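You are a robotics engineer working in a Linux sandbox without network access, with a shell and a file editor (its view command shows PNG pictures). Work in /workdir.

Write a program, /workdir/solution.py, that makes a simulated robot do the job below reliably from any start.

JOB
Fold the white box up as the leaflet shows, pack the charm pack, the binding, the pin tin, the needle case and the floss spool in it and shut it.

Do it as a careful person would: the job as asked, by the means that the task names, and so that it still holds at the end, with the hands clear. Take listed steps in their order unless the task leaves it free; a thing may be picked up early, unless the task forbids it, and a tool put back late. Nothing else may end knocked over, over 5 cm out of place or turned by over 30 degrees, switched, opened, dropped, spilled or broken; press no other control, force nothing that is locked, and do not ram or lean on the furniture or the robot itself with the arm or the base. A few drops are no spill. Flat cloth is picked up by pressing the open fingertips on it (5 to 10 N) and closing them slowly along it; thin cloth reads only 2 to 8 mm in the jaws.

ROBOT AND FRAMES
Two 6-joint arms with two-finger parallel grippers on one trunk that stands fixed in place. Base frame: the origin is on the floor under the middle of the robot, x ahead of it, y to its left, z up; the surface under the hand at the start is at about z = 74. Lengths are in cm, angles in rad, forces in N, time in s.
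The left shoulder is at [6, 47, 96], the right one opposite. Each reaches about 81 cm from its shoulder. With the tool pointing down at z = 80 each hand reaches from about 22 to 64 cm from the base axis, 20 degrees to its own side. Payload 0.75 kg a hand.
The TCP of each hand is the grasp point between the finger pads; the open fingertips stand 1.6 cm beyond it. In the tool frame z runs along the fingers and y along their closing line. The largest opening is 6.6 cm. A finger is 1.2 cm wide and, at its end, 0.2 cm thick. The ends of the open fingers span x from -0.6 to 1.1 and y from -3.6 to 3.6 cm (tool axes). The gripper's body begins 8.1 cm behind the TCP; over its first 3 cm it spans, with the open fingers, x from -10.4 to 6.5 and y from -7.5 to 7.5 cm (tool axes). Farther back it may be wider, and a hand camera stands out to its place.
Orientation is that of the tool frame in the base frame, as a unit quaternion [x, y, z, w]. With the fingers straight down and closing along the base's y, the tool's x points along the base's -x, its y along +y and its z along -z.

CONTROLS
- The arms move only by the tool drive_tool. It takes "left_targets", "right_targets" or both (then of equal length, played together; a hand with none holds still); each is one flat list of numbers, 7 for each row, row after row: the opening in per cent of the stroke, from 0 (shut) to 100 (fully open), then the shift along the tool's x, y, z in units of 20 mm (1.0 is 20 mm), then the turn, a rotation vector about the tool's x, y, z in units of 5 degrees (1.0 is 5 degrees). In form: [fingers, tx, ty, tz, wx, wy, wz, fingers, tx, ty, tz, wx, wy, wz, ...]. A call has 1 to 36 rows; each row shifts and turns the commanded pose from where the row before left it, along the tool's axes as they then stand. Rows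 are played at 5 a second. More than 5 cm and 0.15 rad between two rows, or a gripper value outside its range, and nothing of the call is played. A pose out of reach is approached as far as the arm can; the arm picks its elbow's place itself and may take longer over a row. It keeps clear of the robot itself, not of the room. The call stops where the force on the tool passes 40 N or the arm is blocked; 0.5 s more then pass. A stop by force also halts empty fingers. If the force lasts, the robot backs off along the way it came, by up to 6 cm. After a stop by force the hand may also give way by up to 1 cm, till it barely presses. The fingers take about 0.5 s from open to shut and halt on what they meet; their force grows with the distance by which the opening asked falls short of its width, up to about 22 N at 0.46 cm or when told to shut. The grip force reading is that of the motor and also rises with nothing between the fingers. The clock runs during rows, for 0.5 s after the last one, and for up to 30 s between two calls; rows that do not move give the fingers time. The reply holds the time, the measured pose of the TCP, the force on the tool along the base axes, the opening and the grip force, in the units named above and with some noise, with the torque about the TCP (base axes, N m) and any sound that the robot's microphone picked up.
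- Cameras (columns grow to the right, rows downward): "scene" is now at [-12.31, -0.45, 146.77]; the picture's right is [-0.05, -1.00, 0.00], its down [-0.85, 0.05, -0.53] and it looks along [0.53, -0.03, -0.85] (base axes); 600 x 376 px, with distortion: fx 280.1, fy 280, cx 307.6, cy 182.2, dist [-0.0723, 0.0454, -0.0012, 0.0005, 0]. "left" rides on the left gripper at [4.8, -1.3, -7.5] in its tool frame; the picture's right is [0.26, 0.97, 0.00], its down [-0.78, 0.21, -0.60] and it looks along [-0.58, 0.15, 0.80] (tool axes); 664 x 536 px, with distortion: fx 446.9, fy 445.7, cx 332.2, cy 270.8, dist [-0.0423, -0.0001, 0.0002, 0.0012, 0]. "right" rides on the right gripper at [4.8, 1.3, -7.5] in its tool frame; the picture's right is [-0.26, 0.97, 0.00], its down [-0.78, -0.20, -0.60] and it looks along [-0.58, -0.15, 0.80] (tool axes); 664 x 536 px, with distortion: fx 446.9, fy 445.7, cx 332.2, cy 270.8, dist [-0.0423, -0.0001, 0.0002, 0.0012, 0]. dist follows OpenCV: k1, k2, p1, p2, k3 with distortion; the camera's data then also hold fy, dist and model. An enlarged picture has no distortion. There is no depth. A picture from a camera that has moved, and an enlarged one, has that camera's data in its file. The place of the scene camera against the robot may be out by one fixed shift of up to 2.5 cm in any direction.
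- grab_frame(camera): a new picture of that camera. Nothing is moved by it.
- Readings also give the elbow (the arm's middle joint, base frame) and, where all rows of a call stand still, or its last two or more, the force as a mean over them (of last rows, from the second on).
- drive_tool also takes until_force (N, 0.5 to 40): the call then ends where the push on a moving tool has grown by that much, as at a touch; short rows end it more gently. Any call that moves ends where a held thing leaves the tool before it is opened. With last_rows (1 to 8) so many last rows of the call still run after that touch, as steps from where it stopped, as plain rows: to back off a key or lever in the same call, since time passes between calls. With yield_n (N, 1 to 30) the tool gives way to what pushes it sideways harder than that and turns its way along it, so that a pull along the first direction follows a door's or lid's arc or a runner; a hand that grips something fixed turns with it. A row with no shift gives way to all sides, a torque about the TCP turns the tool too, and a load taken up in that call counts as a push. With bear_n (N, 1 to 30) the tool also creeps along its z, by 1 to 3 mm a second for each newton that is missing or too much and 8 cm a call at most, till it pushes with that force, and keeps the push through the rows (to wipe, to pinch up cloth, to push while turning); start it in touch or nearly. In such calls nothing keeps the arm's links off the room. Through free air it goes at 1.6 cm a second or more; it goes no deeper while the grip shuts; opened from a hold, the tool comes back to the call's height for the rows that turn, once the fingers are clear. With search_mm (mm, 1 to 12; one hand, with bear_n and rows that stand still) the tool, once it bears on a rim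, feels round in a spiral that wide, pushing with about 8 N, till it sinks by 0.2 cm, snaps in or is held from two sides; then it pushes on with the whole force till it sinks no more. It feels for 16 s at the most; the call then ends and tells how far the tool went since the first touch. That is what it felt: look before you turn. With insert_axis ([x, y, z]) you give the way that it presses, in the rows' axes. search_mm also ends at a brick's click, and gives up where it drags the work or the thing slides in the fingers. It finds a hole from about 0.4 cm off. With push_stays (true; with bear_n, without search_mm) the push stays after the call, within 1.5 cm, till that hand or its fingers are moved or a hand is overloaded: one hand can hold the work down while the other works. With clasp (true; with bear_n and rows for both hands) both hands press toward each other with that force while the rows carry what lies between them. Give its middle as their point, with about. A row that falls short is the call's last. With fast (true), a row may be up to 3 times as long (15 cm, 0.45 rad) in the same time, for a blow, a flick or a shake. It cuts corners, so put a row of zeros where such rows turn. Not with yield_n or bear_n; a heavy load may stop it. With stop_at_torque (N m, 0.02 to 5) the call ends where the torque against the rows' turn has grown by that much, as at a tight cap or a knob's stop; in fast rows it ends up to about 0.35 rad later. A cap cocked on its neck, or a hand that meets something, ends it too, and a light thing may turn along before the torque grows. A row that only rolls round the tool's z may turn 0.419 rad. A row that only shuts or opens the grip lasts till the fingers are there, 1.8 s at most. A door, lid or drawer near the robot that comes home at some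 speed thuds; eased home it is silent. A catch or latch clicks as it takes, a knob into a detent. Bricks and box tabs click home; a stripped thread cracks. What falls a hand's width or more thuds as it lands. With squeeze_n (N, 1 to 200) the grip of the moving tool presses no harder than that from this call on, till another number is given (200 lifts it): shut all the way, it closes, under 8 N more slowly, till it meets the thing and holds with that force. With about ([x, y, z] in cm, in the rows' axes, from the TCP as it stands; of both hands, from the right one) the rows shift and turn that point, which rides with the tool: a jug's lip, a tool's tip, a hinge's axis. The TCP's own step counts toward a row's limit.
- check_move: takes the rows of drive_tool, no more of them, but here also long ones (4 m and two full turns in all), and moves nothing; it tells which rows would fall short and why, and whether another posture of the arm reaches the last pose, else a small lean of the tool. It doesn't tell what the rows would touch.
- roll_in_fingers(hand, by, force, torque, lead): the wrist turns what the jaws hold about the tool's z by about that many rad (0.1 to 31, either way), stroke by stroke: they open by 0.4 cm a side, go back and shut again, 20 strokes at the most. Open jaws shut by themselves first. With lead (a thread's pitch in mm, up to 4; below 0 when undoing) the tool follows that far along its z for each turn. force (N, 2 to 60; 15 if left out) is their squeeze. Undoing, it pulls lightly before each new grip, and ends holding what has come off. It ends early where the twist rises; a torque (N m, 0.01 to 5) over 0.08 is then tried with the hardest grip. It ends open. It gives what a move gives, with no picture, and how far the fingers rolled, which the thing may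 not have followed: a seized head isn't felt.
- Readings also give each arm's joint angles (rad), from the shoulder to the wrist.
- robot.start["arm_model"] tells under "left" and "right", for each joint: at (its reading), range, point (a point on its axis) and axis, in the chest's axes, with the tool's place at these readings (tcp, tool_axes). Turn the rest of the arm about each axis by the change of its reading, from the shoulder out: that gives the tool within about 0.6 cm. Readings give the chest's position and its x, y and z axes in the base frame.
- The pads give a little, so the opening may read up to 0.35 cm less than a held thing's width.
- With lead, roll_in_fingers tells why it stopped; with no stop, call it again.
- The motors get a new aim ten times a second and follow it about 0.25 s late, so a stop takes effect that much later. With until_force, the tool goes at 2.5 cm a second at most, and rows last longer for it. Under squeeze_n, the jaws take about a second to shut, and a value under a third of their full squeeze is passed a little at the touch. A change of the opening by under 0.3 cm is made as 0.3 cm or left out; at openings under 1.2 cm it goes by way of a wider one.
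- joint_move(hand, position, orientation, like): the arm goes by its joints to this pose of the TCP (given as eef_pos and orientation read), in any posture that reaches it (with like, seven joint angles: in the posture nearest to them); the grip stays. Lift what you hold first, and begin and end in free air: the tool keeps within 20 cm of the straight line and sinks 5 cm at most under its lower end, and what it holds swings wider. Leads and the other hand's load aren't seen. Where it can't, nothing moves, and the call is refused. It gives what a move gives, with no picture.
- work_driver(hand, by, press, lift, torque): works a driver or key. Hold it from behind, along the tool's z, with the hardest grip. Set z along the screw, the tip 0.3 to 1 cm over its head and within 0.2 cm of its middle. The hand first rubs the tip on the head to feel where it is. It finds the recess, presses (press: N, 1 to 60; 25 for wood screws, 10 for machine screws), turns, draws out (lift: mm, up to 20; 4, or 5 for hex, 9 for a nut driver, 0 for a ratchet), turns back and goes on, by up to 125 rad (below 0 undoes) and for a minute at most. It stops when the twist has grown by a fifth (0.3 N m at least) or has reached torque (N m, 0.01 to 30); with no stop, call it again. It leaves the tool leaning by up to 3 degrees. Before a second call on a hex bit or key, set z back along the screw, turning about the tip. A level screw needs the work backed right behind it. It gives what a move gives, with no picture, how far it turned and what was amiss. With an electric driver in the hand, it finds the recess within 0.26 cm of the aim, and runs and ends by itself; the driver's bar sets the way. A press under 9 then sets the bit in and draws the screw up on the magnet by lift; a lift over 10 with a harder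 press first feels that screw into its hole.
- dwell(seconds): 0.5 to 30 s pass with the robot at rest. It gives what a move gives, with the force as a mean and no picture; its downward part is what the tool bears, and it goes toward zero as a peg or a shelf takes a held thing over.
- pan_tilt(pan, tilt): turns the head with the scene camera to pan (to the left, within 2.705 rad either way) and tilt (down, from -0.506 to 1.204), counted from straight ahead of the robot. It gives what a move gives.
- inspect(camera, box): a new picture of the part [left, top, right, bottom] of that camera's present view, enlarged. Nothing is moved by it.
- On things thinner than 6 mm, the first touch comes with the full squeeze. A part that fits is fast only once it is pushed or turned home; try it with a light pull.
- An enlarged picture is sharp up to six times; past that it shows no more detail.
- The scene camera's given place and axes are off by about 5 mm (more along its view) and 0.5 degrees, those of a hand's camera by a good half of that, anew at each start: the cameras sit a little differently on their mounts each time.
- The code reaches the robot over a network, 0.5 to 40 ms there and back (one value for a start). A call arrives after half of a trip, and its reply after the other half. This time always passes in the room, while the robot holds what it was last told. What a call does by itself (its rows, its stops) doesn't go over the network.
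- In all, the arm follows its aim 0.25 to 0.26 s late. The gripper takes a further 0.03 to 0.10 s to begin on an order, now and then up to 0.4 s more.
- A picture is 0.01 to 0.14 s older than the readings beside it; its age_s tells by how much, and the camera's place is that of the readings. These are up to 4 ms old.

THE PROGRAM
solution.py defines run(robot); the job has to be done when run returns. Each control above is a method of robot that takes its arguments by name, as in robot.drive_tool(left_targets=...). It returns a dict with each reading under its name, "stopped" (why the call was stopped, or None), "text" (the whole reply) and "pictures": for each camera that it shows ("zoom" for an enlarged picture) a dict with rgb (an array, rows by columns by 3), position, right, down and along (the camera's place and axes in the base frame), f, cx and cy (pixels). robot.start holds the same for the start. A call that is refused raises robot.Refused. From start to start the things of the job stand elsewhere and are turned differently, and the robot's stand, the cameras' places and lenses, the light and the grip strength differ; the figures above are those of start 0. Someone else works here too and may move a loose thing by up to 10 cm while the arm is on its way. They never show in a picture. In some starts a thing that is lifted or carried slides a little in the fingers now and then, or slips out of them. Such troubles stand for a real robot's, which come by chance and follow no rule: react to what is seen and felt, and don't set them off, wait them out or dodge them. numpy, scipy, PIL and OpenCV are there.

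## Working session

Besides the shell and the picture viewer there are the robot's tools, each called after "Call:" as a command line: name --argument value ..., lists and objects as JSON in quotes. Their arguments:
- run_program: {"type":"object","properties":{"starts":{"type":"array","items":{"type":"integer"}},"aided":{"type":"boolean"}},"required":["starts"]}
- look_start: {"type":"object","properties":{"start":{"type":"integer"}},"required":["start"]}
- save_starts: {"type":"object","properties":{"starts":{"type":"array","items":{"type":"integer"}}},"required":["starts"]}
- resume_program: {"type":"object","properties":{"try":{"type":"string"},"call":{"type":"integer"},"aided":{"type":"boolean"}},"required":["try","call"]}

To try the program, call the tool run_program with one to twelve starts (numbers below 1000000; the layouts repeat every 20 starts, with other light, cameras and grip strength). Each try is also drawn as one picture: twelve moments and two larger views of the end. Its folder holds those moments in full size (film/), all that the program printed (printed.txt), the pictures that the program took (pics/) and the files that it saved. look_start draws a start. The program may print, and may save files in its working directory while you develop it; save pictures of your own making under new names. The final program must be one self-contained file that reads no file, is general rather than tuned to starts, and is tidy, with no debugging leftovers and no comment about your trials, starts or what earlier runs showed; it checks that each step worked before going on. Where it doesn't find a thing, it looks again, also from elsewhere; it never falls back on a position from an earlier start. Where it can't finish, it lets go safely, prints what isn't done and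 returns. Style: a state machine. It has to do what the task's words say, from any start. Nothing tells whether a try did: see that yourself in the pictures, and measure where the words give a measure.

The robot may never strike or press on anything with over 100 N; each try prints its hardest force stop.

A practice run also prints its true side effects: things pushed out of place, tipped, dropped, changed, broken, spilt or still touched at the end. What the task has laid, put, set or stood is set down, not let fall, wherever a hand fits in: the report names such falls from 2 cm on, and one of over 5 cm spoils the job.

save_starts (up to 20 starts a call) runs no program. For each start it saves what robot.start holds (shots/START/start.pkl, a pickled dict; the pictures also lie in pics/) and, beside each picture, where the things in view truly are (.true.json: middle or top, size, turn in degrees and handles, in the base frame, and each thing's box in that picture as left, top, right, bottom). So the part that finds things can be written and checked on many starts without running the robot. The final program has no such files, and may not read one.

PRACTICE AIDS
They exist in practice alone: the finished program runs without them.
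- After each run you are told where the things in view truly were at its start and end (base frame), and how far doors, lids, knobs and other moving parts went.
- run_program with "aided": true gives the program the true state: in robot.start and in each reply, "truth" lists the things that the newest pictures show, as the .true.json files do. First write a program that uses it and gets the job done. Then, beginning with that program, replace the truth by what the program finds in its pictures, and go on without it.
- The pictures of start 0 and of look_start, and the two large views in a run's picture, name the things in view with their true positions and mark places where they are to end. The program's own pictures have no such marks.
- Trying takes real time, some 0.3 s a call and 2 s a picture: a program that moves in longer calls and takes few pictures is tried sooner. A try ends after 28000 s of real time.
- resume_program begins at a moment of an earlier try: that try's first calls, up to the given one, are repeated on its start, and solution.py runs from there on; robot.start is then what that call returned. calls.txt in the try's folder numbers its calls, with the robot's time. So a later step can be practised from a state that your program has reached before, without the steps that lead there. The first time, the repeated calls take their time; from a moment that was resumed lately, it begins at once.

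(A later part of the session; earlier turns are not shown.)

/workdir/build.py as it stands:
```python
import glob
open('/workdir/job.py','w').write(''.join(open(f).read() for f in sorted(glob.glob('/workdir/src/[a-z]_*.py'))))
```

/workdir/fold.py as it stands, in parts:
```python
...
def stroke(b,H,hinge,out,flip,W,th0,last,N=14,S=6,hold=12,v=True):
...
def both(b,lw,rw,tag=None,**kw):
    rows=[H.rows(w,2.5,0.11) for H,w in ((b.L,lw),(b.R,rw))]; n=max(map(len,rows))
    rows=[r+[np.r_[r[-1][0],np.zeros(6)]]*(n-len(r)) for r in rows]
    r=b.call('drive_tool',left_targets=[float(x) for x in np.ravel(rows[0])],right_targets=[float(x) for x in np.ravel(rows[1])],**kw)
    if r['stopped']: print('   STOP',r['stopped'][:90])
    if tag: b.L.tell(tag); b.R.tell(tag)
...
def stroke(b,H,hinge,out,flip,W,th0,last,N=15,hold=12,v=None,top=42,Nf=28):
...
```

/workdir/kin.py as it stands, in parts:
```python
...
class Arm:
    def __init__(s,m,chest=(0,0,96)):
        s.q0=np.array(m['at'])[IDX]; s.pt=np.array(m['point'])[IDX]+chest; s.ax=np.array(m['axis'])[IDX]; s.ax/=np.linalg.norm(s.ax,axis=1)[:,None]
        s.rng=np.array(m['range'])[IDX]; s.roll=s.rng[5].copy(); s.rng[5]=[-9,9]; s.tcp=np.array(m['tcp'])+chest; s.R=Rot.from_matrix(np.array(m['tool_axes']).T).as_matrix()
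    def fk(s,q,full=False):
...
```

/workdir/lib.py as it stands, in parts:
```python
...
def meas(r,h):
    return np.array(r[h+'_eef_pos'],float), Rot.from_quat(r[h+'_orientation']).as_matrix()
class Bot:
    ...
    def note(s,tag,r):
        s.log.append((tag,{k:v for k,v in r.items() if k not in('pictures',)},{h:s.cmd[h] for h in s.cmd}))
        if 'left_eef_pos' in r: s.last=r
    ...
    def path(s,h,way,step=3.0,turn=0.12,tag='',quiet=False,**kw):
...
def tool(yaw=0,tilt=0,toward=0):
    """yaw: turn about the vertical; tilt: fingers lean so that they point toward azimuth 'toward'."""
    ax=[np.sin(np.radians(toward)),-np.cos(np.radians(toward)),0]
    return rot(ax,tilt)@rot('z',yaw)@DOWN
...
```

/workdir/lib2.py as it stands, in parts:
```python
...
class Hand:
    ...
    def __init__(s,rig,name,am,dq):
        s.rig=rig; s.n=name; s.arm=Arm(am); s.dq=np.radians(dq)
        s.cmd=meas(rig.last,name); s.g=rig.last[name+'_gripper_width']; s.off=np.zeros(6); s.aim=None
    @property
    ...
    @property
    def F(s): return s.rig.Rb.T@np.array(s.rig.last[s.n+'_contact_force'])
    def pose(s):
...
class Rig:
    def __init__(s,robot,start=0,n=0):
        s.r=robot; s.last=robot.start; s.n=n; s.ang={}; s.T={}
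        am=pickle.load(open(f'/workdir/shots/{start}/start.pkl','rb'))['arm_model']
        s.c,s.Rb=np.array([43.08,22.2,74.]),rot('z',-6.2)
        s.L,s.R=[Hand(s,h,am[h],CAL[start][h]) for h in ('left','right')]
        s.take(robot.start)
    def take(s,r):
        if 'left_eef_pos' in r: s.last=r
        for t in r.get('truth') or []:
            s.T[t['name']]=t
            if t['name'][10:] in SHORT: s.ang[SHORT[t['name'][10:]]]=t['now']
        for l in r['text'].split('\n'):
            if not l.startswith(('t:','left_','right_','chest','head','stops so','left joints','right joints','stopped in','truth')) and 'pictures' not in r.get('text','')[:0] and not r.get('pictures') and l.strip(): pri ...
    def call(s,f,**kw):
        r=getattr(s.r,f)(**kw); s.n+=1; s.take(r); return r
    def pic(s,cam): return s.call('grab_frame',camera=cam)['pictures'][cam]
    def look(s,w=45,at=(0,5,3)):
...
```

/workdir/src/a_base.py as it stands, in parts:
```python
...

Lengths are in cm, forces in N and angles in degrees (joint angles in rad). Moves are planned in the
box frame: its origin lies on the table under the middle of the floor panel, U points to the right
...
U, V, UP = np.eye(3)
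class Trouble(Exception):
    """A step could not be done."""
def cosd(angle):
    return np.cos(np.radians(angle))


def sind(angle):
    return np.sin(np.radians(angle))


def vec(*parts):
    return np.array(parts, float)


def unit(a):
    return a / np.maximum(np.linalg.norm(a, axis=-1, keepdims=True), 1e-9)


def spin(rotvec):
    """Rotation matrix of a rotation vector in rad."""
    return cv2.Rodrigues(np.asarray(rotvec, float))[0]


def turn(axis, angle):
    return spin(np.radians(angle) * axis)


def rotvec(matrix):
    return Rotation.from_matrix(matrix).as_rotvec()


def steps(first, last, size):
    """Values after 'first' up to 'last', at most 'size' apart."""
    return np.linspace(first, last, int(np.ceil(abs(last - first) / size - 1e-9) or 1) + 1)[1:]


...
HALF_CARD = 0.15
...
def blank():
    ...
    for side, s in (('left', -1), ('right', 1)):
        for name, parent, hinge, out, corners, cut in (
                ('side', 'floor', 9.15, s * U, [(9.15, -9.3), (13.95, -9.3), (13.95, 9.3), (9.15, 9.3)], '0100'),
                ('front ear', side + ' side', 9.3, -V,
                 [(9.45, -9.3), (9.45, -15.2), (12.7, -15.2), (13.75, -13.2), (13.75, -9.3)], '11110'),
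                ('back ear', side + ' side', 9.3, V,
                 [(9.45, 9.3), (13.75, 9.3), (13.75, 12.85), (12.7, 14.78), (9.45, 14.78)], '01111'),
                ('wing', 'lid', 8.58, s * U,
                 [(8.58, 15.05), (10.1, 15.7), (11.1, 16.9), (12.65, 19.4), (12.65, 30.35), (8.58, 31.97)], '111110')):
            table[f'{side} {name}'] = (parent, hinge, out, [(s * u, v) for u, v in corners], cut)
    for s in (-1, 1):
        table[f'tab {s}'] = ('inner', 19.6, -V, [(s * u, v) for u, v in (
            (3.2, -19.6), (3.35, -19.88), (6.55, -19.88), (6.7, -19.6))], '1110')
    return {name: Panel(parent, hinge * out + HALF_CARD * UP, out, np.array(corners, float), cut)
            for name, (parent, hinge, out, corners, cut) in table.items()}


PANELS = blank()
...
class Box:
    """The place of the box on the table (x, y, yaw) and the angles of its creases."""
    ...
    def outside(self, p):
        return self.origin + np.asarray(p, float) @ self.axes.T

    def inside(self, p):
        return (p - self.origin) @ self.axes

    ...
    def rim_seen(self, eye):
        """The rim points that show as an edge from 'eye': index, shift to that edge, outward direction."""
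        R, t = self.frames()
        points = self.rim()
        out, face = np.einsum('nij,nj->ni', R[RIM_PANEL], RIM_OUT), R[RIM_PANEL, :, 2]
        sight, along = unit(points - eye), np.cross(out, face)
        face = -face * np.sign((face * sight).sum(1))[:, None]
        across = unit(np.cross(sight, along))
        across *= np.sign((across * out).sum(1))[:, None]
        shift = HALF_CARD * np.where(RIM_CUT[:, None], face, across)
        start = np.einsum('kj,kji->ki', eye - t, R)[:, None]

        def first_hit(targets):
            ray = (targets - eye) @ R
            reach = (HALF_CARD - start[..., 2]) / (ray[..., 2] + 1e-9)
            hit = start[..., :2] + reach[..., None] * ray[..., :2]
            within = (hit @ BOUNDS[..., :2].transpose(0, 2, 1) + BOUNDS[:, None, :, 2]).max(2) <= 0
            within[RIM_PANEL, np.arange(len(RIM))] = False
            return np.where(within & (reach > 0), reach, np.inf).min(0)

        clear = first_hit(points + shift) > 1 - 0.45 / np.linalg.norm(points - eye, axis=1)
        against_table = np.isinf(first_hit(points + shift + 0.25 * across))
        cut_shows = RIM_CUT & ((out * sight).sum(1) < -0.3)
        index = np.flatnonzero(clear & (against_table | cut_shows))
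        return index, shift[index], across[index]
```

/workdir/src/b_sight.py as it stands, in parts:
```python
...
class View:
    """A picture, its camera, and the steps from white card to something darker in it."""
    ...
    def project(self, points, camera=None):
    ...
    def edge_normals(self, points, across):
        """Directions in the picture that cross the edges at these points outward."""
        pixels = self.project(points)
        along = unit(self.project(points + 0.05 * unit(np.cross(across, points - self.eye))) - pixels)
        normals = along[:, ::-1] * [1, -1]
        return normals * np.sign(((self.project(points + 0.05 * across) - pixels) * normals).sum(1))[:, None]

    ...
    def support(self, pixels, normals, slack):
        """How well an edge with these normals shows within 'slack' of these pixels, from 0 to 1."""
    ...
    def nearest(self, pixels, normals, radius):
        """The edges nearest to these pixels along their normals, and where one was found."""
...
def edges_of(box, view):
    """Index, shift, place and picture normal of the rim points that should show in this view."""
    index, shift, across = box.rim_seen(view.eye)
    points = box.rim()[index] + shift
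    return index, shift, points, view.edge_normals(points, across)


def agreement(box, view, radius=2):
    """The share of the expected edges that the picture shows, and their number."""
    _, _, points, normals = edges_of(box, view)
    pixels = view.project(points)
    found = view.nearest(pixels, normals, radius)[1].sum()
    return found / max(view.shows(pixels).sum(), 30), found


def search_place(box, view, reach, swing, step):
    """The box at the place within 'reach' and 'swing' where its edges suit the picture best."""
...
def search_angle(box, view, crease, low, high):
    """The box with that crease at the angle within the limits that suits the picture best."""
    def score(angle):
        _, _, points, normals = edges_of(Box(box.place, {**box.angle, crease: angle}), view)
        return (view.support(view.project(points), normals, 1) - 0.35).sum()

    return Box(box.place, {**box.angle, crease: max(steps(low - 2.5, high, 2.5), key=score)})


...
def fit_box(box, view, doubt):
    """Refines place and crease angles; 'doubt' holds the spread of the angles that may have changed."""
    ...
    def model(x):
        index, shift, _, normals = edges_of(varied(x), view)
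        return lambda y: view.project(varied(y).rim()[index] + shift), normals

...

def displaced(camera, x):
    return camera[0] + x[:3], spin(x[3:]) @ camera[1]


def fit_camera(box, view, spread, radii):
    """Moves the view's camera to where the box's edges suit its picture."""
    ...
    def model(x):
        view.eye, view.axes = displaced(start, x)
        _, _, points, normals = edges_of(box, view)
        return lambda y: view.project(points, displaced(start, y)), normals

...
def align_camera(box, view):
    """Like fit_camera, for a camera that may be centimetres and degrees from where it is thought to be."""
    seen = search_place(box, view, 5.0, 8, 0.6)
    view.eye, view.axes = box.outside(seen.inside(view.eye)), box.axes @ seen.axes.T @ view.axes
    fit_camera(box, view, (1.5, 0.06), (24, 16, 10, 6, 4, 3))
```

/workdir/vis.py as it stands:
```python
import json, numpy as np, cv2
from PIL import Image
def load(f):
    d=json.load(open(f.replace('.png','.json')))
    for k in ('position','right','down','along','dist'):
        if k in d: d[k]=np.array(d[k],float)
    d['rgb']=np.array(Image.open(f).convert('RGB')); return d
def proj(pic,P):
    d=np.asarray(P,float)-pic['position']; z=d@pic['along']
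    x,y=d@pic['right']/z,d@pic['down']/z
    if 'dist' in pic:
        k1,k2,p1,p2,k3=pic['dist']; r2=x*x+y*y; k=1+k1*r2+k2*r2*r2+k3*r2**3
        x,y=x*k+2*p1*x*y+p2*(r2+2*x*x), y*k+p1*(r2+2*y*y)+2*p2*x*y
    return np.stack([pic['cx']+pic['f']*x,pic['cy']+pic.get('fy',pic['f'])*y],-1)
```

```bash
cd /workdir && cat > src/c_arm.py <<'E'


# ---------------------------------------------------------------- the arms

JOINTS = [0, 1, 3, 4, 5, 6]
STIFFNESS = vec(4300, 26500, 22700, 1000, 3700, 1040)  # of the joints, in N cm per rad
PLAY = np.radians([0.25, 0.55, 0.46, 0.2, 0.13, 0.32])  # by which friction keeps them behind their command
OPEN = 6.6
TIP = 1.6

# A pose to go to, the opening of the fingers, and the (force, point) pairs with which the hand is to push there.
Aim = namedtuple('Aim', 'p R width pushes', defaults=(None, ()))


def grip_axes(closing, pointing):
    """Tool axes with the fingers closing along one direction and pointing about along the other."""
    y = unit(closing)
    z = unit(pointing - (pointing @ y) * y)
    return np.array([np.cross(y, z), y, z]).T


def upright(yaw, lean=0, toward=0):
    """Tool axes with the camera looking to the bearing 'yaw' and the fingers leaning to the bearing 'toward'."""
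    return turn(vec(sind(toward), -cosd(toward), 0), lean) @ turn(UP, yaw) @ np.diag([-1, 1, -1])


class Arm:
    """Kinematics from the joints to the point between the fingertips."""

    def __init__(self, model, chest):
        self.home, points, axes, self.limits = (np.array(model[k], float)[JOINTS]
                                                for k in ('at', 'point', 'axis', 'range'))
        self.points, self.axes = points + chest, unit(axes)
        self.limits[5] = -9, 9
        self.tool = Rotation.from_matrix(np.transpose(model['tool_axes'])).as_matrix()
        self.tip = np.add(model['tcp'], chest) + TIP * self.tool[:, 2]

    def forward(self, q):
        """Place, axes and Jacobian of the tool."""
        R, t, points, axes = np.eye(3), np.zeros(3), [], []
        for point, axis, angle in zip(self.points, self.axes, q - self.home):
            points.append(R @ point + t)
            axes.append(R @ axis)
            R = R @ spin(angle * axis)
            t = points[-1] - R @ point
        tip = R @ self.tip + t
        return tip, R @ self.tool, np.vstack([np.cross(axes, tip - points).T, np.transpose(axes)])

    def solve(self, p, R, q):
        """Joint angles near q for that pose, and by how much they miss it."""
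        weight = np.repeat([1, 20], 3)
        for _ in range(60):
            p_now, R_now, jacobian = self.forward(q)
            miss = np.r_[p - p_now, rotvec(R @ R_now.T)] * weight
            if np.linalg.norm(miss) < 1e-3:
                break
            jacobian = jacobian * weight[:, None]
            change = np.linalg.solve(jacobian.T @ jacobian + 0.5 * np.eye(6), jacobian.T @ miss)
            q = np.clip(q + change / max(1, np.abs(change).max() / 0.3), *self.limits.T)
        return q, np.linalg.norm(miss)

    def shifted(self, p, R, q, change):
        """The pose p, R after the joints have changed from q by that much."""
        (p0, R0, _), (p1, R1, _) = self.forward(q), self.forward(q + change)
        return p + p1 - p0, R1 @ R0.T @ R


class Hand:
    """Moves one hand in the box frame, allowing for the offsets, the give and the friction of its joints."""

    def __init__(self, rig, name):
        self.rig, self.name = rig, name
        self.arm = Arm(rig.last['arm_model'][name], np.array(rig.last['chest position']))
        self.offsets, self.mount, self.lag = np.zeros((3, 6))
        self.opening = self.width
        self.take_stock()

    def read(self, key):
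        return np.array(self.rig.last[f'{self.name}_{key}'], float)

    @property
    def q(self):
        return self.read('joint angles')[JOINTS]

    @property
    def width(self):
        return float(self.read('gripper_width'))

    @property
    def force(self):
        return self.read('contact_force') @ self.rig.box.axes

    def pose_read(self):
        R = Rotation.from_quat(self.read('orientation')).as_matrix()
        return self.read('eef_pos') + TIP * R[:, 2], R

    def pose_in_base(self):
        return self.arm.shifted(*self.pose_read(), self.q, self.offsets)

    def pose(self):
        p, R = self.pose_in_base()
        return self.rig.box.inside(p), self.rig.box.axes.T @ R

    def fingertip(self, toward):
        """The tip of the finger that stands on that side."""
        p, R = self.pose()
        return p + np.sign(R[:, 1] @ toward) * R[:, 1] * self.width / 2

    def take_stock(self):
        """Plans on from where the hand has got to."""
        self.command = self.arm.shifted(*self.pose_read(), self.q, PLAY * self.lag)
        self.goal = *self.pose_in_base(), np.zeros(6)
        self.joints = self.arm.solve(*self.goal[:2], self.q + self.offsets)[0]

    def in_base(self, aim):
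        box = self.rig.box
        wrench = sum((np.r_[box.axes @ f, box.axes @ np.cross(at - aim.p, f)] for f, at in aim.pushes), np.zeros(6))
        return box.outside(aim.p), box.axes @ aim.R, wrench

    def between(self, start, end, step):
        """Poses and wrenches from one goal to the next, turning the way round that the wrist allows."""
        (p0, R0, f0), (p1, R1, f1) = start, end
        swing = np.cross(R0[:, 2], R1[:, 2])
        swing = unit(swing) * np.arctan2(np.linalg.norm(swing), R0[:, 2] @ R1[:, 2])
        twist = rotvec((spin(swing) @ R0).T @ R1)[2]

        def at(t):
            return p0 + (p1 - p0) * t, spin(swing * t) @ R0 @ spin(twist * t * UP), f0 + (f1 - f0) * t

        if abs(twist) > 0.3:
            q = self.joints
            for t in steps(0, 1, 0.17):
                q = self.arm.solve(*at(t)[:2], q)[0]
            twist -= 2 * np.pi * np.sign(twist) * (abs(q[5]) > np.pi)
        rows = max(np.linalg.norm(p1 - p0) / step, np.hypot(np.linalg.norm(swing), twist) / 0.11, 1)
        return [at(t) for t in steps(0, 1, 1 / rows)]

    def rows(self, way, step):
        rows = []
        for aim in way:
            if aim.width is not None:
                self.opening = np.clip(aim.width, 0, OPEN)
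            goal = self.in_base(aim)
            for p, R, wrench in self.between(self.goal, goal, step):
                q = self.arm.solve(p, R, self.joints)[0]
                self.lag, self.joints = np.clip(self.lag + np.degrees(q - self.joints) / 0.12, -1, 1), q
                give = self.arm.forward(q)[2].T @ wrench / STIFFNESS
                (p0, R0), (p, R) = self.command, self.arm.shifted(p, R, q, PLAY * self.lag + give - self.offsets)
                shift, swing = p - p0 - TIP * (R - R0)[:, 2], rotvec(R0.T @ R)
                n = int(max(np.linalg.norm(shift) / 4.9, np.linalg.norm(swing) / 0.148)) + 1
                rows += [(100 * self.opening / OPEN, *(shift @ R0 @ spin(swing * i / n) / (2 * n)),
                          *(np.degrees(swing) / (5 * n))) for i in range(n)]
                self.command = p, R
            self.goal = goal
        return rows

    def go(self, *way, step=2.5, **options):
        """Follows the aims; tells whether it got through without a stop."""
        rows = self.rows(way, step)
        for i in range(0, len(rows), 36):
            reply = self.rig.call('drive_tool', **{self.name + '_targets': np.ravel(rows[i:i + 36]).tolist()}, **options)
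            if reply['stopped']:
                self.lag = np.zeros(6)
                self.take_stock()
                return False
        return True

    def fly(self, *way, **options):
        """Like go, for a way that ends in free air."""
        through = self.go(*way, step=3.2, **options)
        self.take_stock()
        return through

    def settle(self, *way, **options):
        """Like fly, and corrects what is left of the way."""
        through = self.fly(*way, **options)
        for _ in range(2):
            p, R = self.pose()
            if through and np.abs(np.r_[way[-1].p - p, 10 * rotvec(way[-1].R @ R.T)]).max() > 0.15:
                through = self.fly(way[-1])
        return through

    def visit(self, x, y, height, R=None, width=None, **options):
        """Flies to a pose given in the base frame; upright as it is turned, if no axes are given."""
        if R is None:
            ahead = -self.pose_in_base()[1][:, 0]
            R = upright(np.degrees(np.arctan2(ahead[1], ahead[0])))
        box = self.rig.box
        return self.fly(Aim(box.inside(vec(x, y, TABLE + height)), box.axes.T @ R, width), **options)

    def roll_room(self, way):
        """How far the wrist's roll stays from its limits along that way, in rad."""
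        q, rolls = self.q, []
        for aim in way:
            q = self.arm.solve(*self.in_base(aim)[:2], q)[0]
            rolls.append(q[5])
        rolls = np.unwrap(rolls)
        return np.pi - np.abs(rolls - 2 * np.pi * np.round((rolls.max() + rolls.min()) / (4 * np.pi))).max()

    def camera(self, sight, errors=None):
        """Where the hand's camera truly was at that sight, given joint offsets and mount errors."""
        offsets, mount = (self.offsets, self.mount) if errors is None else errors.reshape(2, 6)
        q, (p, R), (eye, axes) = sight
        eye, axes = displaced(((eye - p) @ R, R.T @ axes), mount)
        p, R = self.arm.shifted(p, R, q, offsets)
        return p + R @ eye, R @ axes

    def look(self):
        """A view from the hand's camera, and the sight: the joint angles, tool pose and camera as read."""
        view = View(self.rig.call('grab_frame', camera=self.name)['pictures'][self.name])
        sight = self.q, self.pose_read(), (view.eye, view.axes)
        view.eye, view.axes = self.camera(sight)
        return view, sight
E
cat > src/d_rig.py <<'E'


# ---------------------------------------------------------------- the robot and what it knows

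LOOKOUT = {'left': (36, 32, 30), 'right': (33, -26, 28)}  # where a hand is out of the scene camera's way

# Poses from which the hands' cameras see the table in front of the left arm, in as unlike postures as they work in.
SIGHTS = {
    'left': [(33, 25, 19, upright(0)), (35, 20, 10, upright(60)), (42, 11, 10, upright(90, 25, -90)),
             (33, 16, 10, upright(0, 25, 0)), (45, 30, 14, upright(-90, 25, 90)), (43, 42, 11, upright(-90, 15, 0)),
             (51, 26, 10, upright(-140))],
    'right': [(30, -2, 19, upright(60)), (35, 3, 11, upright(90, 10, 60)), (40, 14, 10, upright(90, 45, 70)),
              (30, 12, 10, upright(0, 40, 70)), (28, 2, 10, upright(40, 5, 70))]}


class Rig:
    """The robot with its hands and cameras, and the box as last seen."""

    def __init__(self, robot):
        self.robot, self.last = robot, robot.start
        self.box = Box((43, 21, 0))
        self.left, self.right = Hand(self, 'left'), Hand(self, 'right')
        self.scene, self.scene_error = None, np.zeros(6)
        self.worked = set()
        self.clicks = 0

    def call(self, control, **arguments):
        reply = getattr(self.robot, control)(**arguments)
        if 'left_eef_pos' in reply:
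            self.last = reply
        self.clicks += reply['text'].count('click')
        return reply

    def wait(self, seconds):
        self.call('dwell', seconds=seconds)

    def park(self, hand):
        hand.visit(*LOOKOUT[hand.name])

    def face_table(self):
        self.call('pan_tilt', pan=0.2, tilt=0.97)
        self.scene = View(self.call('grab_frame', camera='scene')['pictures']['scene'])

    def zoom(self, points, margin):
        """An enlarged view of the scene camera that shows these points."""
        around = (points[:, None] + margin * np.array([U, -U, V, -V])).reshape(-1, 3)
        pixels = self.scene.project(around, displaced((self.scene.eye, self.scene.axes), self.scene_error))
        low, high, size = pixels.min(0), pixels.max(0), self.scene.size
        half = size / 2 * np.clip(((high - low) / size).max(), 1 / 6, 1)
        middle = np.clip((low + high) / 2, half, size - half)
        reply = self.call('inspect', camera='scene', box=np.r_[middle - half, middle + half].astype(int).tolist())
        view = View(reply['pictures']['zoom'])
        view.eye, view.axes = displaced((view.eye, view.axes), self.scene_error)
        return view

    def look(self, windows=()):
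        """Measures the box anew; 'windows' holds the limits of the angles of the creases that were worked on."""
        windows = dict(windows)
        self.worked |= set(windows)
        box = Box(self.box.place, {**self.box.angle, **{c: np.mean(w) for c, w in windows.items()}})
        doubt = {c: 8 if c in windows else 2 for c in sorted(self.worked)}
        for reach, swing, step in ((3, 9, 0.5), (13, 40, 1.2)):
            view = self.zoom(np.r_[box.rim(), self.box.rim()], reach + 0.5)
            seen = search_place(box, view, reach, swing, step)
            if step > 1:
                seen = fit_box(seen, view, dict.fromkeys(windows, 30))
                view = self.zoom(seen.rim(), 3.5)
            seen = track(seen, view, windows, doubt)
            if agreement(seen, view)[0] > 0.55:
                self.box = seen
                return
        raise Trouble('the box is not to be seen')

    def calibrate(self):
        """Finds the errors of the joints and cameras from sights of the flat blank; tells whether that worked."""
        before, sights = self.box.place, []
        for hand in (self.left, self.right):
            for pose in SIGHTS[hand.name]:
                hand.visit(*pose)
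                view, sight = hand.look()
                align_camera(self.box, view)
                share, count = agreement(self.box, view)
                if share > 0.6 and count > 50:
                    index, shift, points, normals = edges_of(self.box, view)
                    pixels, good = view.nearest(view.project(points), normals, 2)
                    sights.append((hand, sight, view, *(a[good] for a in (index, shift, pixels, normals))))
            self.park(hand)
        self.look()
        if np.abs((self.box.place - before) / [1, 1, 3]).max() > 0.5 or any(
                sum(sight[0] is hand for sight in sights) < 3 for hand in (self.left, self.right)):
            return False
        spread = np.r_[2, 2, 3, 2 * ([0.04] * 6 + [0.25] * 3 + [0.005] * 3)]

        def misses(x):
            rim, errors = Box(before + x[:3]).rim(), {self.left: x[3:15], self.right: x[15:]}
            return np.concatenate([x / spread] + [
                ((view.project(rim[index] + shift, hand.camera(sight, errors[hand])) - pixels) * normals).sum(1) / 10
                for hand, sight, view, index, shift, pixels, normals in sights])

        x = least_squares(misses, np.zeros(len(spread)), x_scale=spread, loss='soft_l1', max_nfev=15).x
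        self.box = Box(before + x[:3])
        for hand, errors in ((self.left, x[3:15]), (self.right, x[15:])):
            hand.offsets, hand.mount = errors.reshape(2, 6)
            hand.take_stock()
        view = self.zoom(self.box.rim(), 5)
        align_camera(self.box, view)
        fit_camera(self.box, view, (1, 0.01), (3, 2))
        self.scene_error = np.r_[view.eye - self.scene.eye, rotvec(view.axes @ self.scene.axes.T)]
        return agreement(self.box, view)[0] > 0.6
E
python3 - <<'E'
import re
s=open('/workdir/src/b_sight.py').read()
s=s.replace('''def displaced(camera, x):''','''def track(box, view, windows, doubt):
    """Fits a box that lies about right; the creases in 'windows' may be anywhere between their limits."""
    for _ in range(2 if windows else 0):
        box = fit_box(box, view, dict.fromkeys(windows, 30))
        for crease, limits in windows.items():
            box = search_angle(box, view, crease, *limits)
    return fit_box(box, view, doubt)


def displaced(camera, x):''')
s=s.replace('''        _, _, points, normals = edges_of(Box(box.place, {**box.angle, crease: angle}), view)
        return (view.support(view.project(points), normals, 1) - 0.35).sum()
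''','''        index, _, points, normals = edges_of(Box(box.place, {**box.angle, crease: angle}), view)
        pixels = view.project(points)
        gaps = np.r_[np.inf, np.where(np.diff(index) == 1, np.linalg.norm(np.diff(pixels, axis=0), axis=1), np.inf)]
        return (view.support(pixels, normals, 1) - 0.35) @ np.minimum(gaps, np.median(gaps))
''')
s=s.replace("(8.58, 15.05)","(8.58, 15.05)")
open('/workdir/src/b_sight.py','w').write(s)
E
sed -n 1,40p flat.py | head -30
```

```text
from vis import *
from scipy.spatial.transform import Rotation as Rot
from scipy.ndimage import map_coordinates, gaussian_filter
# half outline (u>0), counter-clockwise chains; card lies to the left of the direction of travel
HALF=[[(0,-19.6),(3.2,-19.6),(3.35,-19.88),(6.55,-19.88),(6.7,-19.6),(8.55,-19.6),(8.9,-14.5)],
      [(9.45,-15.2),(12.7,-15.2),(13.75,-13.2),(13.75,-9.3)],[(13.95,-9.3),(13.95,9.3)],[(13.75,9.3),(13.75,12.85),(12.7,14.78),(9.45,14.78)],
      [(8.75,15.1),(10.1,15.7),(11.1,16.9),(12.65,19.4),(12.65,30.35),(8.75,31.9)],[(8.15,32.6),(7.0,36.5),(0,36.5)],
      [(3.2,-9.18),(3.2,-8.7),(6.85,-8.7),(6.85,-9.18),(3.2,-9.18)]]
def samples(half=HALF,step=0.5):
    P=[];N=[];I=[];k=0
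    for ch in half:
        for a,b in zip(ch[:-1],ch[1:]):
            a=np.array(a);b=np.array(b);L=np.linalg.norm(b-a);d=(b-a)/L
            if L>1:
                for t in np.linspace(0.3,L-0.3,max(2,int(L/step))):
                    for s in (1,-1):
                        P.append((a+d*t)*[s,1]);N.append(np.array([d[1],-d[0]])*[s,1]);I.append((k,t/L,s))
            k+=1
    P=np.c_[P,np.full(len(P),0.3)];N=np.c_[N,np.zeros(len(N))]
    return P,N,np.array(I)
def moved(pic,x):
    R=Rot.from_rotvec(x[3:6]).as_matrix(); q=dict(pic); q['position']=pic['position']+x[:3]
    for k in ('right','down','along'): q[k]=R@pic[k]
    return q
def feature(rgb):
    f=rgb.astype(np.float32); return gaussian_filter(f[...,2],0.7)
def search(pic,F,P,N,rad):
    q=proj(pic,P); T=np.cross(N,[0,0,1]); t=proj(pic,P+0.05*T)-q; t/=np.linalg.norm(t,axis=1)[:,None]
    n=np.c_[t[:,1],-t[:,0]]; n*=np.sign(((proj(pic,P+0.05*N)-q)*n).sum(1))[:,None]
    H,W=F.shape; z=(P-pic['position'])@pic['along']
```

```bash
cd /workdir && python3 - <<'E'
s=open('/workdir/src/b_sight.py').read()
a=s.index("        index, _, points, normals = edges_of(Box(box.place, {**box.angle, crease: angle}), view)")
b=s.index("    return Box(box.place, {**box.angle, crease: max(")
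s=s[:a]+'''        trial = Box(box.place, {**box.angle, crease: angle})
        index, shift, across = trial.rim_seen(view.eye)
        points = trial.rim()[index] + shift
        support = view.support(view.project(points), view.edge_normals(points, across), 1)
        return (support - 0.35) @ np.linalg.norm(across, axis=1)

'''+s[b:]
open('/workdir/src/b_sight.py','w').write(s)
s=open('/workdir/src/a_base.py').read()
s=s.replace('''        return index, shift[index], across[index]''','''        return index, shift[index], (across * np.linalg.norm(np.cross(sight, along), axis=1)[:, None])[index]''')
s=s.replace('''"""The rim points that show as an edge from 'eye': index, shift to that edge, outward direction."""''','''"""The rim points that show as an edge from 'eye': index, shift to that edge, and a vector that
        points outward across it and is as long as the edge looks."""''')
open('/workdir/src/a_base.py','w').write(s)
E
cat > src/e_fold.py <<'E'


# ---------------------------------------------------------------- working the card

def press_on(hand, p, R, force, width):
    """Sets the fingertips on the card at p and presses it to the table."""
    hand.fly(Aim(p + 7.5 * UP, R, width), squeeze_n=200)
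    hand.settle(Aim(p + 1.2 * UP, R))
    hand.go(Aim(p + 0.1 * UP, R), Aim(p + 0.1 * UP, R, None, [(-5 * UP, p)]), step=0.5)
    p, trim = hand.pose()[0], 0
    for _ in range(3):
        hand.go(Aim(p, R, None, [(-(force + trim) * UP, p)]))
        short = force + 2 - hand.force[2]
        if abs(short) < 3:
            break
        trim += 0.8 * short
    return p, force + trim


def lift_off(hand, height=7.5):
    p, R = hand.pose()
    hand.fly(Aim(p, R), Aim(p + 0.8 * UP, R), Aim(p * [1, 1, 0] + height * UP, R))


def drag(hand, p, R, force, place):
    """Slides the box, which the fingertips pin at p, to that place."""
    box = hand.rig.box
    way = box.inside(Box(place).outside(p)) - p
    yaw = place[2] - box.place[2]
    pull = 0.3 * force * unit(way) * min(1, np.linalg.norm(way))
    hand.go(*[Aim(p + way * t, turn(UP, yaw * t) @ R, None, [(pull - force * UP, p + way * t)])
              for t in steps(0, 1, 1 / max(np.linalg.norm(way), abs(yaw) / 3, 3))])
    at, R_now = hand.pose()
    hand.go(Aim(at, R_now, None, [(-force * UP, at)]))
    hand.rig.box = Box(place, box.angle)


def slide(hand, place):
    """Pins the floor with both fingertips and slides the box to that place."""
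    R = upright(-90)
    p, force = press_on(hand, vec(0, 2, 0), R, 12, OPEN)
    drag(hand, p, R, force, place)
    lift_off(hand)


class Stroke:
    """Bends a flap up with one hand: one fingertip pins the card inside the crease, the other one takes the
    flap's edge, and the hand rolls about the first. A stroke from past the upright goes on to press the flap over."""
    PIN = 15

    def __init__(self, hand, crease, along):
        panel = PANELS[crease]
        self.hand, self.out, self.rest = hand, panel.out, hand.rig.box.angle[crease]
        self.hinge = panel.hinge * [1, 1, 0] + along
        self.span = (panel.corners @ panel.out[:2]).max() - panel.hinge @ panel.out
        self.flat = self.rest < 8
        self.lean, self.trim, self.tip, self.flip = -3 if self.flat else -1.5, 0, self.hinge, 1
        room = hand.roll_room([self.aim(lean, 5) for lean in (-5, 20, 45)])
        self.flip = -1
        if hand.roll_room([self.aim(lean, 5) for lean in (-5, 20, 45)]) < room:
            self.flip = 1

    def across(self, lean):
        return self.out * cosd(lean) + UP * sind(lean)

    def aim(self, lean, width, opening=None, press=0, share=0, pull=0, height=0):
        """The pose with the inner fingertip in its place. 'share' of the pressure is for the outer one."""
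        tip, across = self.tip + height * UP, self.across(lean)
        pushes = [(-(press + self.trim) * UP - pull * self.out, tip + share * width * self.out)] if press else ()
        return Aim(tip + across * width / 2, grip_axes(self.flip * across, self.across(lean - 90)),
                   width if opening is None else opening, pushes)

    def adjust(self, press, gain):
        short = press + 2 - self.hand.force[2]
        self.trim = np.clip(self.trim + gain * short, -8, 4)
        return abs(short)

    def set_down(self):
        hand, reach = self.hand, self.span * cosd(self.rest)
        inside = 1.0 if self.flat else min(self.span - (self.rest < 55) * 1.5, 5.8 - reach)
        self.tip, width = self.hinge - inside * self.out, min(OPEN, inside + reach + 0.7)
        hand.fly(self.aim(self.lean, width, height=7.5), squeeze_n=8 if self.rest < 30 else 14)
        hand.settle(self.aim(self.lean, width, height=1.2))
        hand.go(self.aim(self.lean, width, height=-0.3), self.aim(self.lean, width, press=6, height=-0.3), step=0.5)
        self.tip = hand.fingertip(-self.out)
        for _ in range(3):
            hand.go(self.aim(self.lean, width, press=self.PIN, share=0.15))
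            if self.adjust(self.PIN, 0.9) < 2.5:
                break
        self.inside = (self.hinge - self.tip) @ self.out
        nipped = self.inside + reach - 0.15
        hand.go(*[self.aim(self.lean, w, nipped - 0.5, self.PIN, 0.1) for w in (width - 0.3, nipped, nipped, nipped)])

    def roll_edge(self, top):
        hand, width = self.hand, self.hand.width
        way, slack = [], 0.5
        if self.flat:
            hand.go(*[self.aim(lean, width, width - 0.3, self.PIN + 3, 0.5) for lean in (-4.5, -5.5, -5.5)])
            width, self.lean, slack = hand.width, 0, 0.1
            way = [self.aim(lean, width, width - 0.8, self.PIN + 3, share)
                   for lean, share in ((-4, 0.3), (-2.5, 0.15), (-1, 0))]
        hand.go(*way, *[self.aim(lean, width - slack * lean / 45, width - 0.9, self.PIN, pull=1)
                        for lean in steps(self.lean, top, 5.5)], squeeze_n=10 if self.flat else 8)
        self.lean = top

    def squeeze(self, lean, least):
        """Rolls on to that lean while the fingers close; tells whether they did close."""
        hand, width = self.hand, self.hand.width
        goal = min(width, max(least, width - 0.7))
        hand.go(*[self.aim(self.lean + (lean - self.lean) * t, width + (goal - width) * t, goal - 0.25, self.PIN, pull=1)
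                  for t in steps(0, 1, 0.34)])
        self.lean = lean
        return hand.width < width - 0.2

    def roll_face(self, last):
        top = 42 if self.rest < 55 else 38
        normal = vec(sind(min(last, 138)), -cosd(min(last, 138)))
        least = max(0.9, (HALF_CARD - normal @ [-self.inside, HALF_CARD]) / (normal @ [cosd(top), sind(top)]) - 0.3)
        for lean in steps(0, top, 14):
            self.adjust(self.PIN + 3 * lean / top, 0.5)
            self.squeeze(lean, least)
        for _ in range(6):
            if self.hand.width < least + 0.25 or not self.squeeze(top, least):
                break

    def press_over(self, last):
        """Stands the hand up on the outer fingertip and presses the flap's back down to the angle 'last'."""
        hand, top = self.hand, self.lean
        width = max(hand.width, 2.4)
        start = self.tip + hand.width * self.across(top)
        radius = np.hypot(self.inside - hand.width * cosd(top), hand.width * sind(top))
        first = 180 - np.degrees(np.arcsin(hand.width * sind(top) / radius))

        def aim(angle, lean, press):
            outer = start + radius * (self.across(angle) - self.across(first))
            pose = self.aim(lean, width)
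            return pose._replace(p=outer - self.across(lean) * width / 2, pushes=[(-press * (UP + 0.05 * self.out), outer)])

        def bent():
            height = (hand.fingertip(self.out) - self.tip)[2]
            return 180 - np.degrees(np.arcsin(np.clip((height - 0.1) / radius, 0, 1)))

        if first > 115:
            angle = first + 3
            hand.go(*[aim(first + 3 * t, top + (10 - top) * t, self.PIN + 5 * t) for t in steps(0, 1, 0.2)], squeeze_n=200)
            for _ in range(9):
                if hand.force[2] < 30 and bent() < last:
                    angle += min(4, last - bent())
                elif hand.force[2] > 33 or bent() > last + 2:
                    angle -= 2
                if not hand.go(*[aim(angle, 10, 20)] * 7):
                    break
            hand.rig.note(f'bent {bent():.0f} first {first:.0f} radius {radius:.1f}')
            hand.go(*[aim(a, 10, 15) for a in steps(bent(), first, 6)],
                    *[aim(first - 6 * t, 10 + (top - 10) * t, 12) for t in steps(0, 1, 0.2)])
            self.tip = np.r_[hand.fingertip(-self.out)[:2], self.tip[2]]

    def let_go(self):
        hand, width = self.hand, self.hand.width
        lean = max(self.lean - 6, min(self.lean, 20))
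        hand.go(*[self.aim(self.lean + (lean - self.lean) * t, width + (OPEN - width) * t, press=10)
                  for t in steps(0, 1, 0.5 / max(OPEN - width, 0.5))], squeeze_n=200)
        hand.go(self.aim(3, OPEN, press=9), self.aim(3, OPEN))
        lift_off(hand)

    def run(self, last):
        self.set_down()
        if self.rest < 30:
            self.roll_edge(42)
        else:
            self.roll_face(last)
            if self.rest >= 55 and last > 135:
                self.press_over(last)
            elif self.rest >= 45:
                self.hand.rig.wait(10)
        self.let_go()
E
cat > src/g_job.py <<'E'


# ---------------------------------------------------------------- the job

class Job:
    """The state machine. Each state does one thing, checks it, and returns the state that comes next."""

    def __init__(self, robot):
        self.rig = Rig(robot)
        self.left, self.right = self.rig.left, self.rig.right
        self.tries = {}
        self.overbend = {}

    @property
    def angle(self):
        return self.rig.box.angle

    def attempt(self, what, most):
        """Counts a try at something and gives up when there have been too many."""
        self.tries[what] = self.tries.get(what, 0) + 1
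        if self.tries[what] > most:
            raise Trouble(f'could not {what}')

    def inspect_box(self, windows=()):
        self.rig.park(self.left)
        self.rig.look(windows)

    def bring(self, place, slack):
        """Slides the box to a place where the hands reach what comes next, unless it lies near enough."""
        for _ in range(4):
            if np.abs((self.rig.box.place - place) / [1, 1, 3]).max() < slack:
                return
            slide(self.left, place)
            self.inspect_box()
        raise Trouble('could not slide the box')

    def find_blank(self):
        self.attempt('find the blank', 4)
        for hand in (self.right, self.left):
            self.rig.park(hand)
        self.rig.face_table()
        self.rig.look()
        return self.fold_sides if self.rig.calibrate() else self.find_blank

    def crease(self, name, along, wanted, last):
        """Gives a flap one more stroke."""
        self.attempt(f'fold the {name}', 12)
        before = self.angle[name]
        if before > wanted - 15:
            self.overbend[name] = self.overbend.get(name, 0) + 5
        Stroke(self.left, name, along).run(last + self.overbend.get(name, 0))
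        windows = {name: (max(before - 6, 0), min(before + 45, 112))}
        if 'side' in name and before > 30:
            windows.update({name.replace('side', ear): (-55, 5) for ear in ('front ear', 'back ear')})
        self.inspect_box(windows)

    def fold_sides(self):
        for name, x in (('left side', 43.5), ('right side', 39.5)):
            if self.angle[name] < 87:
                self.bring((x, 21.5, -3), 2.5)
                self.crease(name, 0 * V, 87, 150)
                return self.fold_sides

    def run(self):
        state = self.find_blank
        while state:
            state = state()
E
cat > dev.py <<'E'
"""Dev wrapper: logs calls and truth to log.txt, pickles the job at each state for resume."""
import sys, pickle, time, traceback, numpy as np
import job as J
np.set_printoptions(precision=2, suppress=True, linewidth=200)
NAMES={'left side':'left side','right side':'right side','front wall':'front','wall top':'top','inner wall':'inner','back wall':'back','lid':'lid','lid flap':'tuck','left lid wing':'left wing','right lid wing':'right wing',**{e:e for e in ('left front ear','right front ear','left back ear','right back ear')}}
SH={'left side':'Ls','right side':'Rs','front':'Fw','top':'Wt','inner':'Iw','back':'Bw','lid':'Lid','tuck':'Tk','left wing':'LW','right wing':'RW','left front ear':'LF','right front ear':'RF','left back ear':'LB','right back ear':'RB'}
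class D: n=0; T={}; ang={}; old={}; oldp=np.zeros(3); f=None; pics=0; looks=[]
def log(*a):
    if D.f is None: D.f=open('log.txt','w')
    print(*a,file=D.f,flush=True)
def true_place():
    if 'white box' not in D.T: return np.zeros(3)
    t=D.T['white box']; yaw=t['yaw']; ys=[]
    for a,b,k in (('left side','right side',0),('front wall','back wall',90)):
        if 'white box '+a in D.fresh and 'white box '+b in D.fresh:
            d=np.array(D.T['white box '+b]['pivot'])-D.T['white box '+a]['pivot']
            ys.append((np.degrees(np.arctan2(d[1],d[0]))-k+180)%360-180)
    if ys and abs(np.mean(ys)-yaw)<1.5: yaw=np.mean(ys)
    return np.r_[t['centre'][:2],yaw]
def take(r):
    if r.get('truth'): D.fresh={t['name'] for t in r['truth']}
    for t in r.get('truth') or []:
        D.T[t['name']]=t
        if t['name'][10:] in NAMES: D.ang[NAMES[t['name'][10:]]]=t['now']
def changes():
    out=''; p=true_place()
    if np.abs((p-D.oldp)/[1,1,4]).max()>0.15: out+=f'box{p.round(1)} '; D.oldp=p
    if D.T.get('white box',{}).get('tilt'): out+=f"tilt{D.T['white box']['tilt']} "
    for k,v in D.ang.items():
        if abs(v-D.old.get(k,0))>0.9: out+=f'{SH[k]}={v:.0f} '; D.old[k]=v
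    return out
call0=J.Rig.call
def call(self,control,**kw):
    r=call0(self,control,**kw); D.n+=1; take(r)
    f=sys._getframe(1); hand=None
    while f.f_code.co_name in ('go','fly','settle','visit','wait','park','zoom','<listcomp>','together'):
        if isinstance(f.f_locals.get('self'),J.Hand): hand=f.f_locals['self']
        f=f.f_back
    s=f'[{D.n}] {f.f_code.co_name}:{f.f_lineno}'
    for h in (self.left,self.right):
        if h.name+'_targets' in kw:
            p,R=h.pose(); g=self.box.inside(h.goal[0])
            s+=f" {h.name[0]} p={p.round(1)} e={(p-g).round(1)} F={h.force.round().astype(int)} w={h.width} g={float(h.read('finger_force')):.0f}"
    if control!='drive_tool': s+=' '+control
    if r.get('stopped'): s+=' STOP '+r['stopped'][8:90]
    s+=''.join(' '+l for l in r['text'].split('\n') if l.startswith('heard'))
    log(s,'|',changes())
    return r
J.Rig.call=call
J.Rig.note=lambda self,t:log('   #',t)
look0=J.Rig.look
def look(self,*a,**kw):
    t=time.process_time(); before=self.box; r=look0(self,*a,**kw); b=self.box; e=b.place-true_place()
    log(f'   LOOK {time.process_time()-t:.1f}s place={b.place.round(1)} err={e.round(2)}',' '.join(f'{SH[k]}={b.angle[k]:.0f}({b.angle[k]-D.ang.get(k,0):+.0f})' for k in sorted(self.worked)))
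    D.looks.append(dict(n=D.n,before=(before.place,before.angle),args=a,place=true_place(),ang=dict(D.ang),err=self.scene_error,worked=set(self.worked),seen=(b.place,b.angle)))
    pickle.dump(D.looks,open('looks.pkl','wb'))
    return r
J.Rig.look=look
def save(job,state):
    rig=job.rig; robot,last=rig.robot,rig.last; rig.robot=None; rig.last={k:v for k,v in last.items() if k!='pictures'}
    rig.scene.maps={}; keep=rig.scene.rgb,rig.scene.fall,rig.scene.hidden; rig.scene.rgb=rig.scene.fall=rig.scene.hidden=None
    pickle.dump((job,state,D.T,D.ang),open(f'state_{D.n:04d}.pkl','wb')); rig.robot,rig.last=robot,last
    rig.scene.rgb,rig.scene.fall,rig.scene.hidden=keep
def run(robot,resume=None,until=None,first=None,script=None):
    take(robot.start)
    if resume:
        job,name,D.T,D.ang=pickle.load(open(f'/workdir/runs/{resume[0]}/state_{resume[1]:04d}.pkl','rb')); D.n=resume[1]; D.fresh=set(); take(robot.start)
        job.rig.robot=robot; fresh=J.Job.__new__(J.Job); name=first or name
    else: job=J.Job(robot); name='find_blank'
    try:
        if script: return script(job)
        while name and name!=until:
            log(f'== {name} @{D.n}'); s=getattr(job,name)(); name=s and s.__name__
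            save(job,name)
        log('== END',name,D.n)
    except Exception as e:
        log(traceback.format_exc()); print('FAILED',repr(e))
    print(name,D.n,true_place().round(1),' '.join(f'{SH[k]}={v:.0f}' for k,v in D.ang.items() if abs(v)>1))
E
cat > solution.py <<'E'
import sys; sys.path.insert(0,'/workdir')
import dev
def run(robot): dev.run(robot)
E
python3 build.py && python3 -c "import dev"
```

```text
(no output)
```

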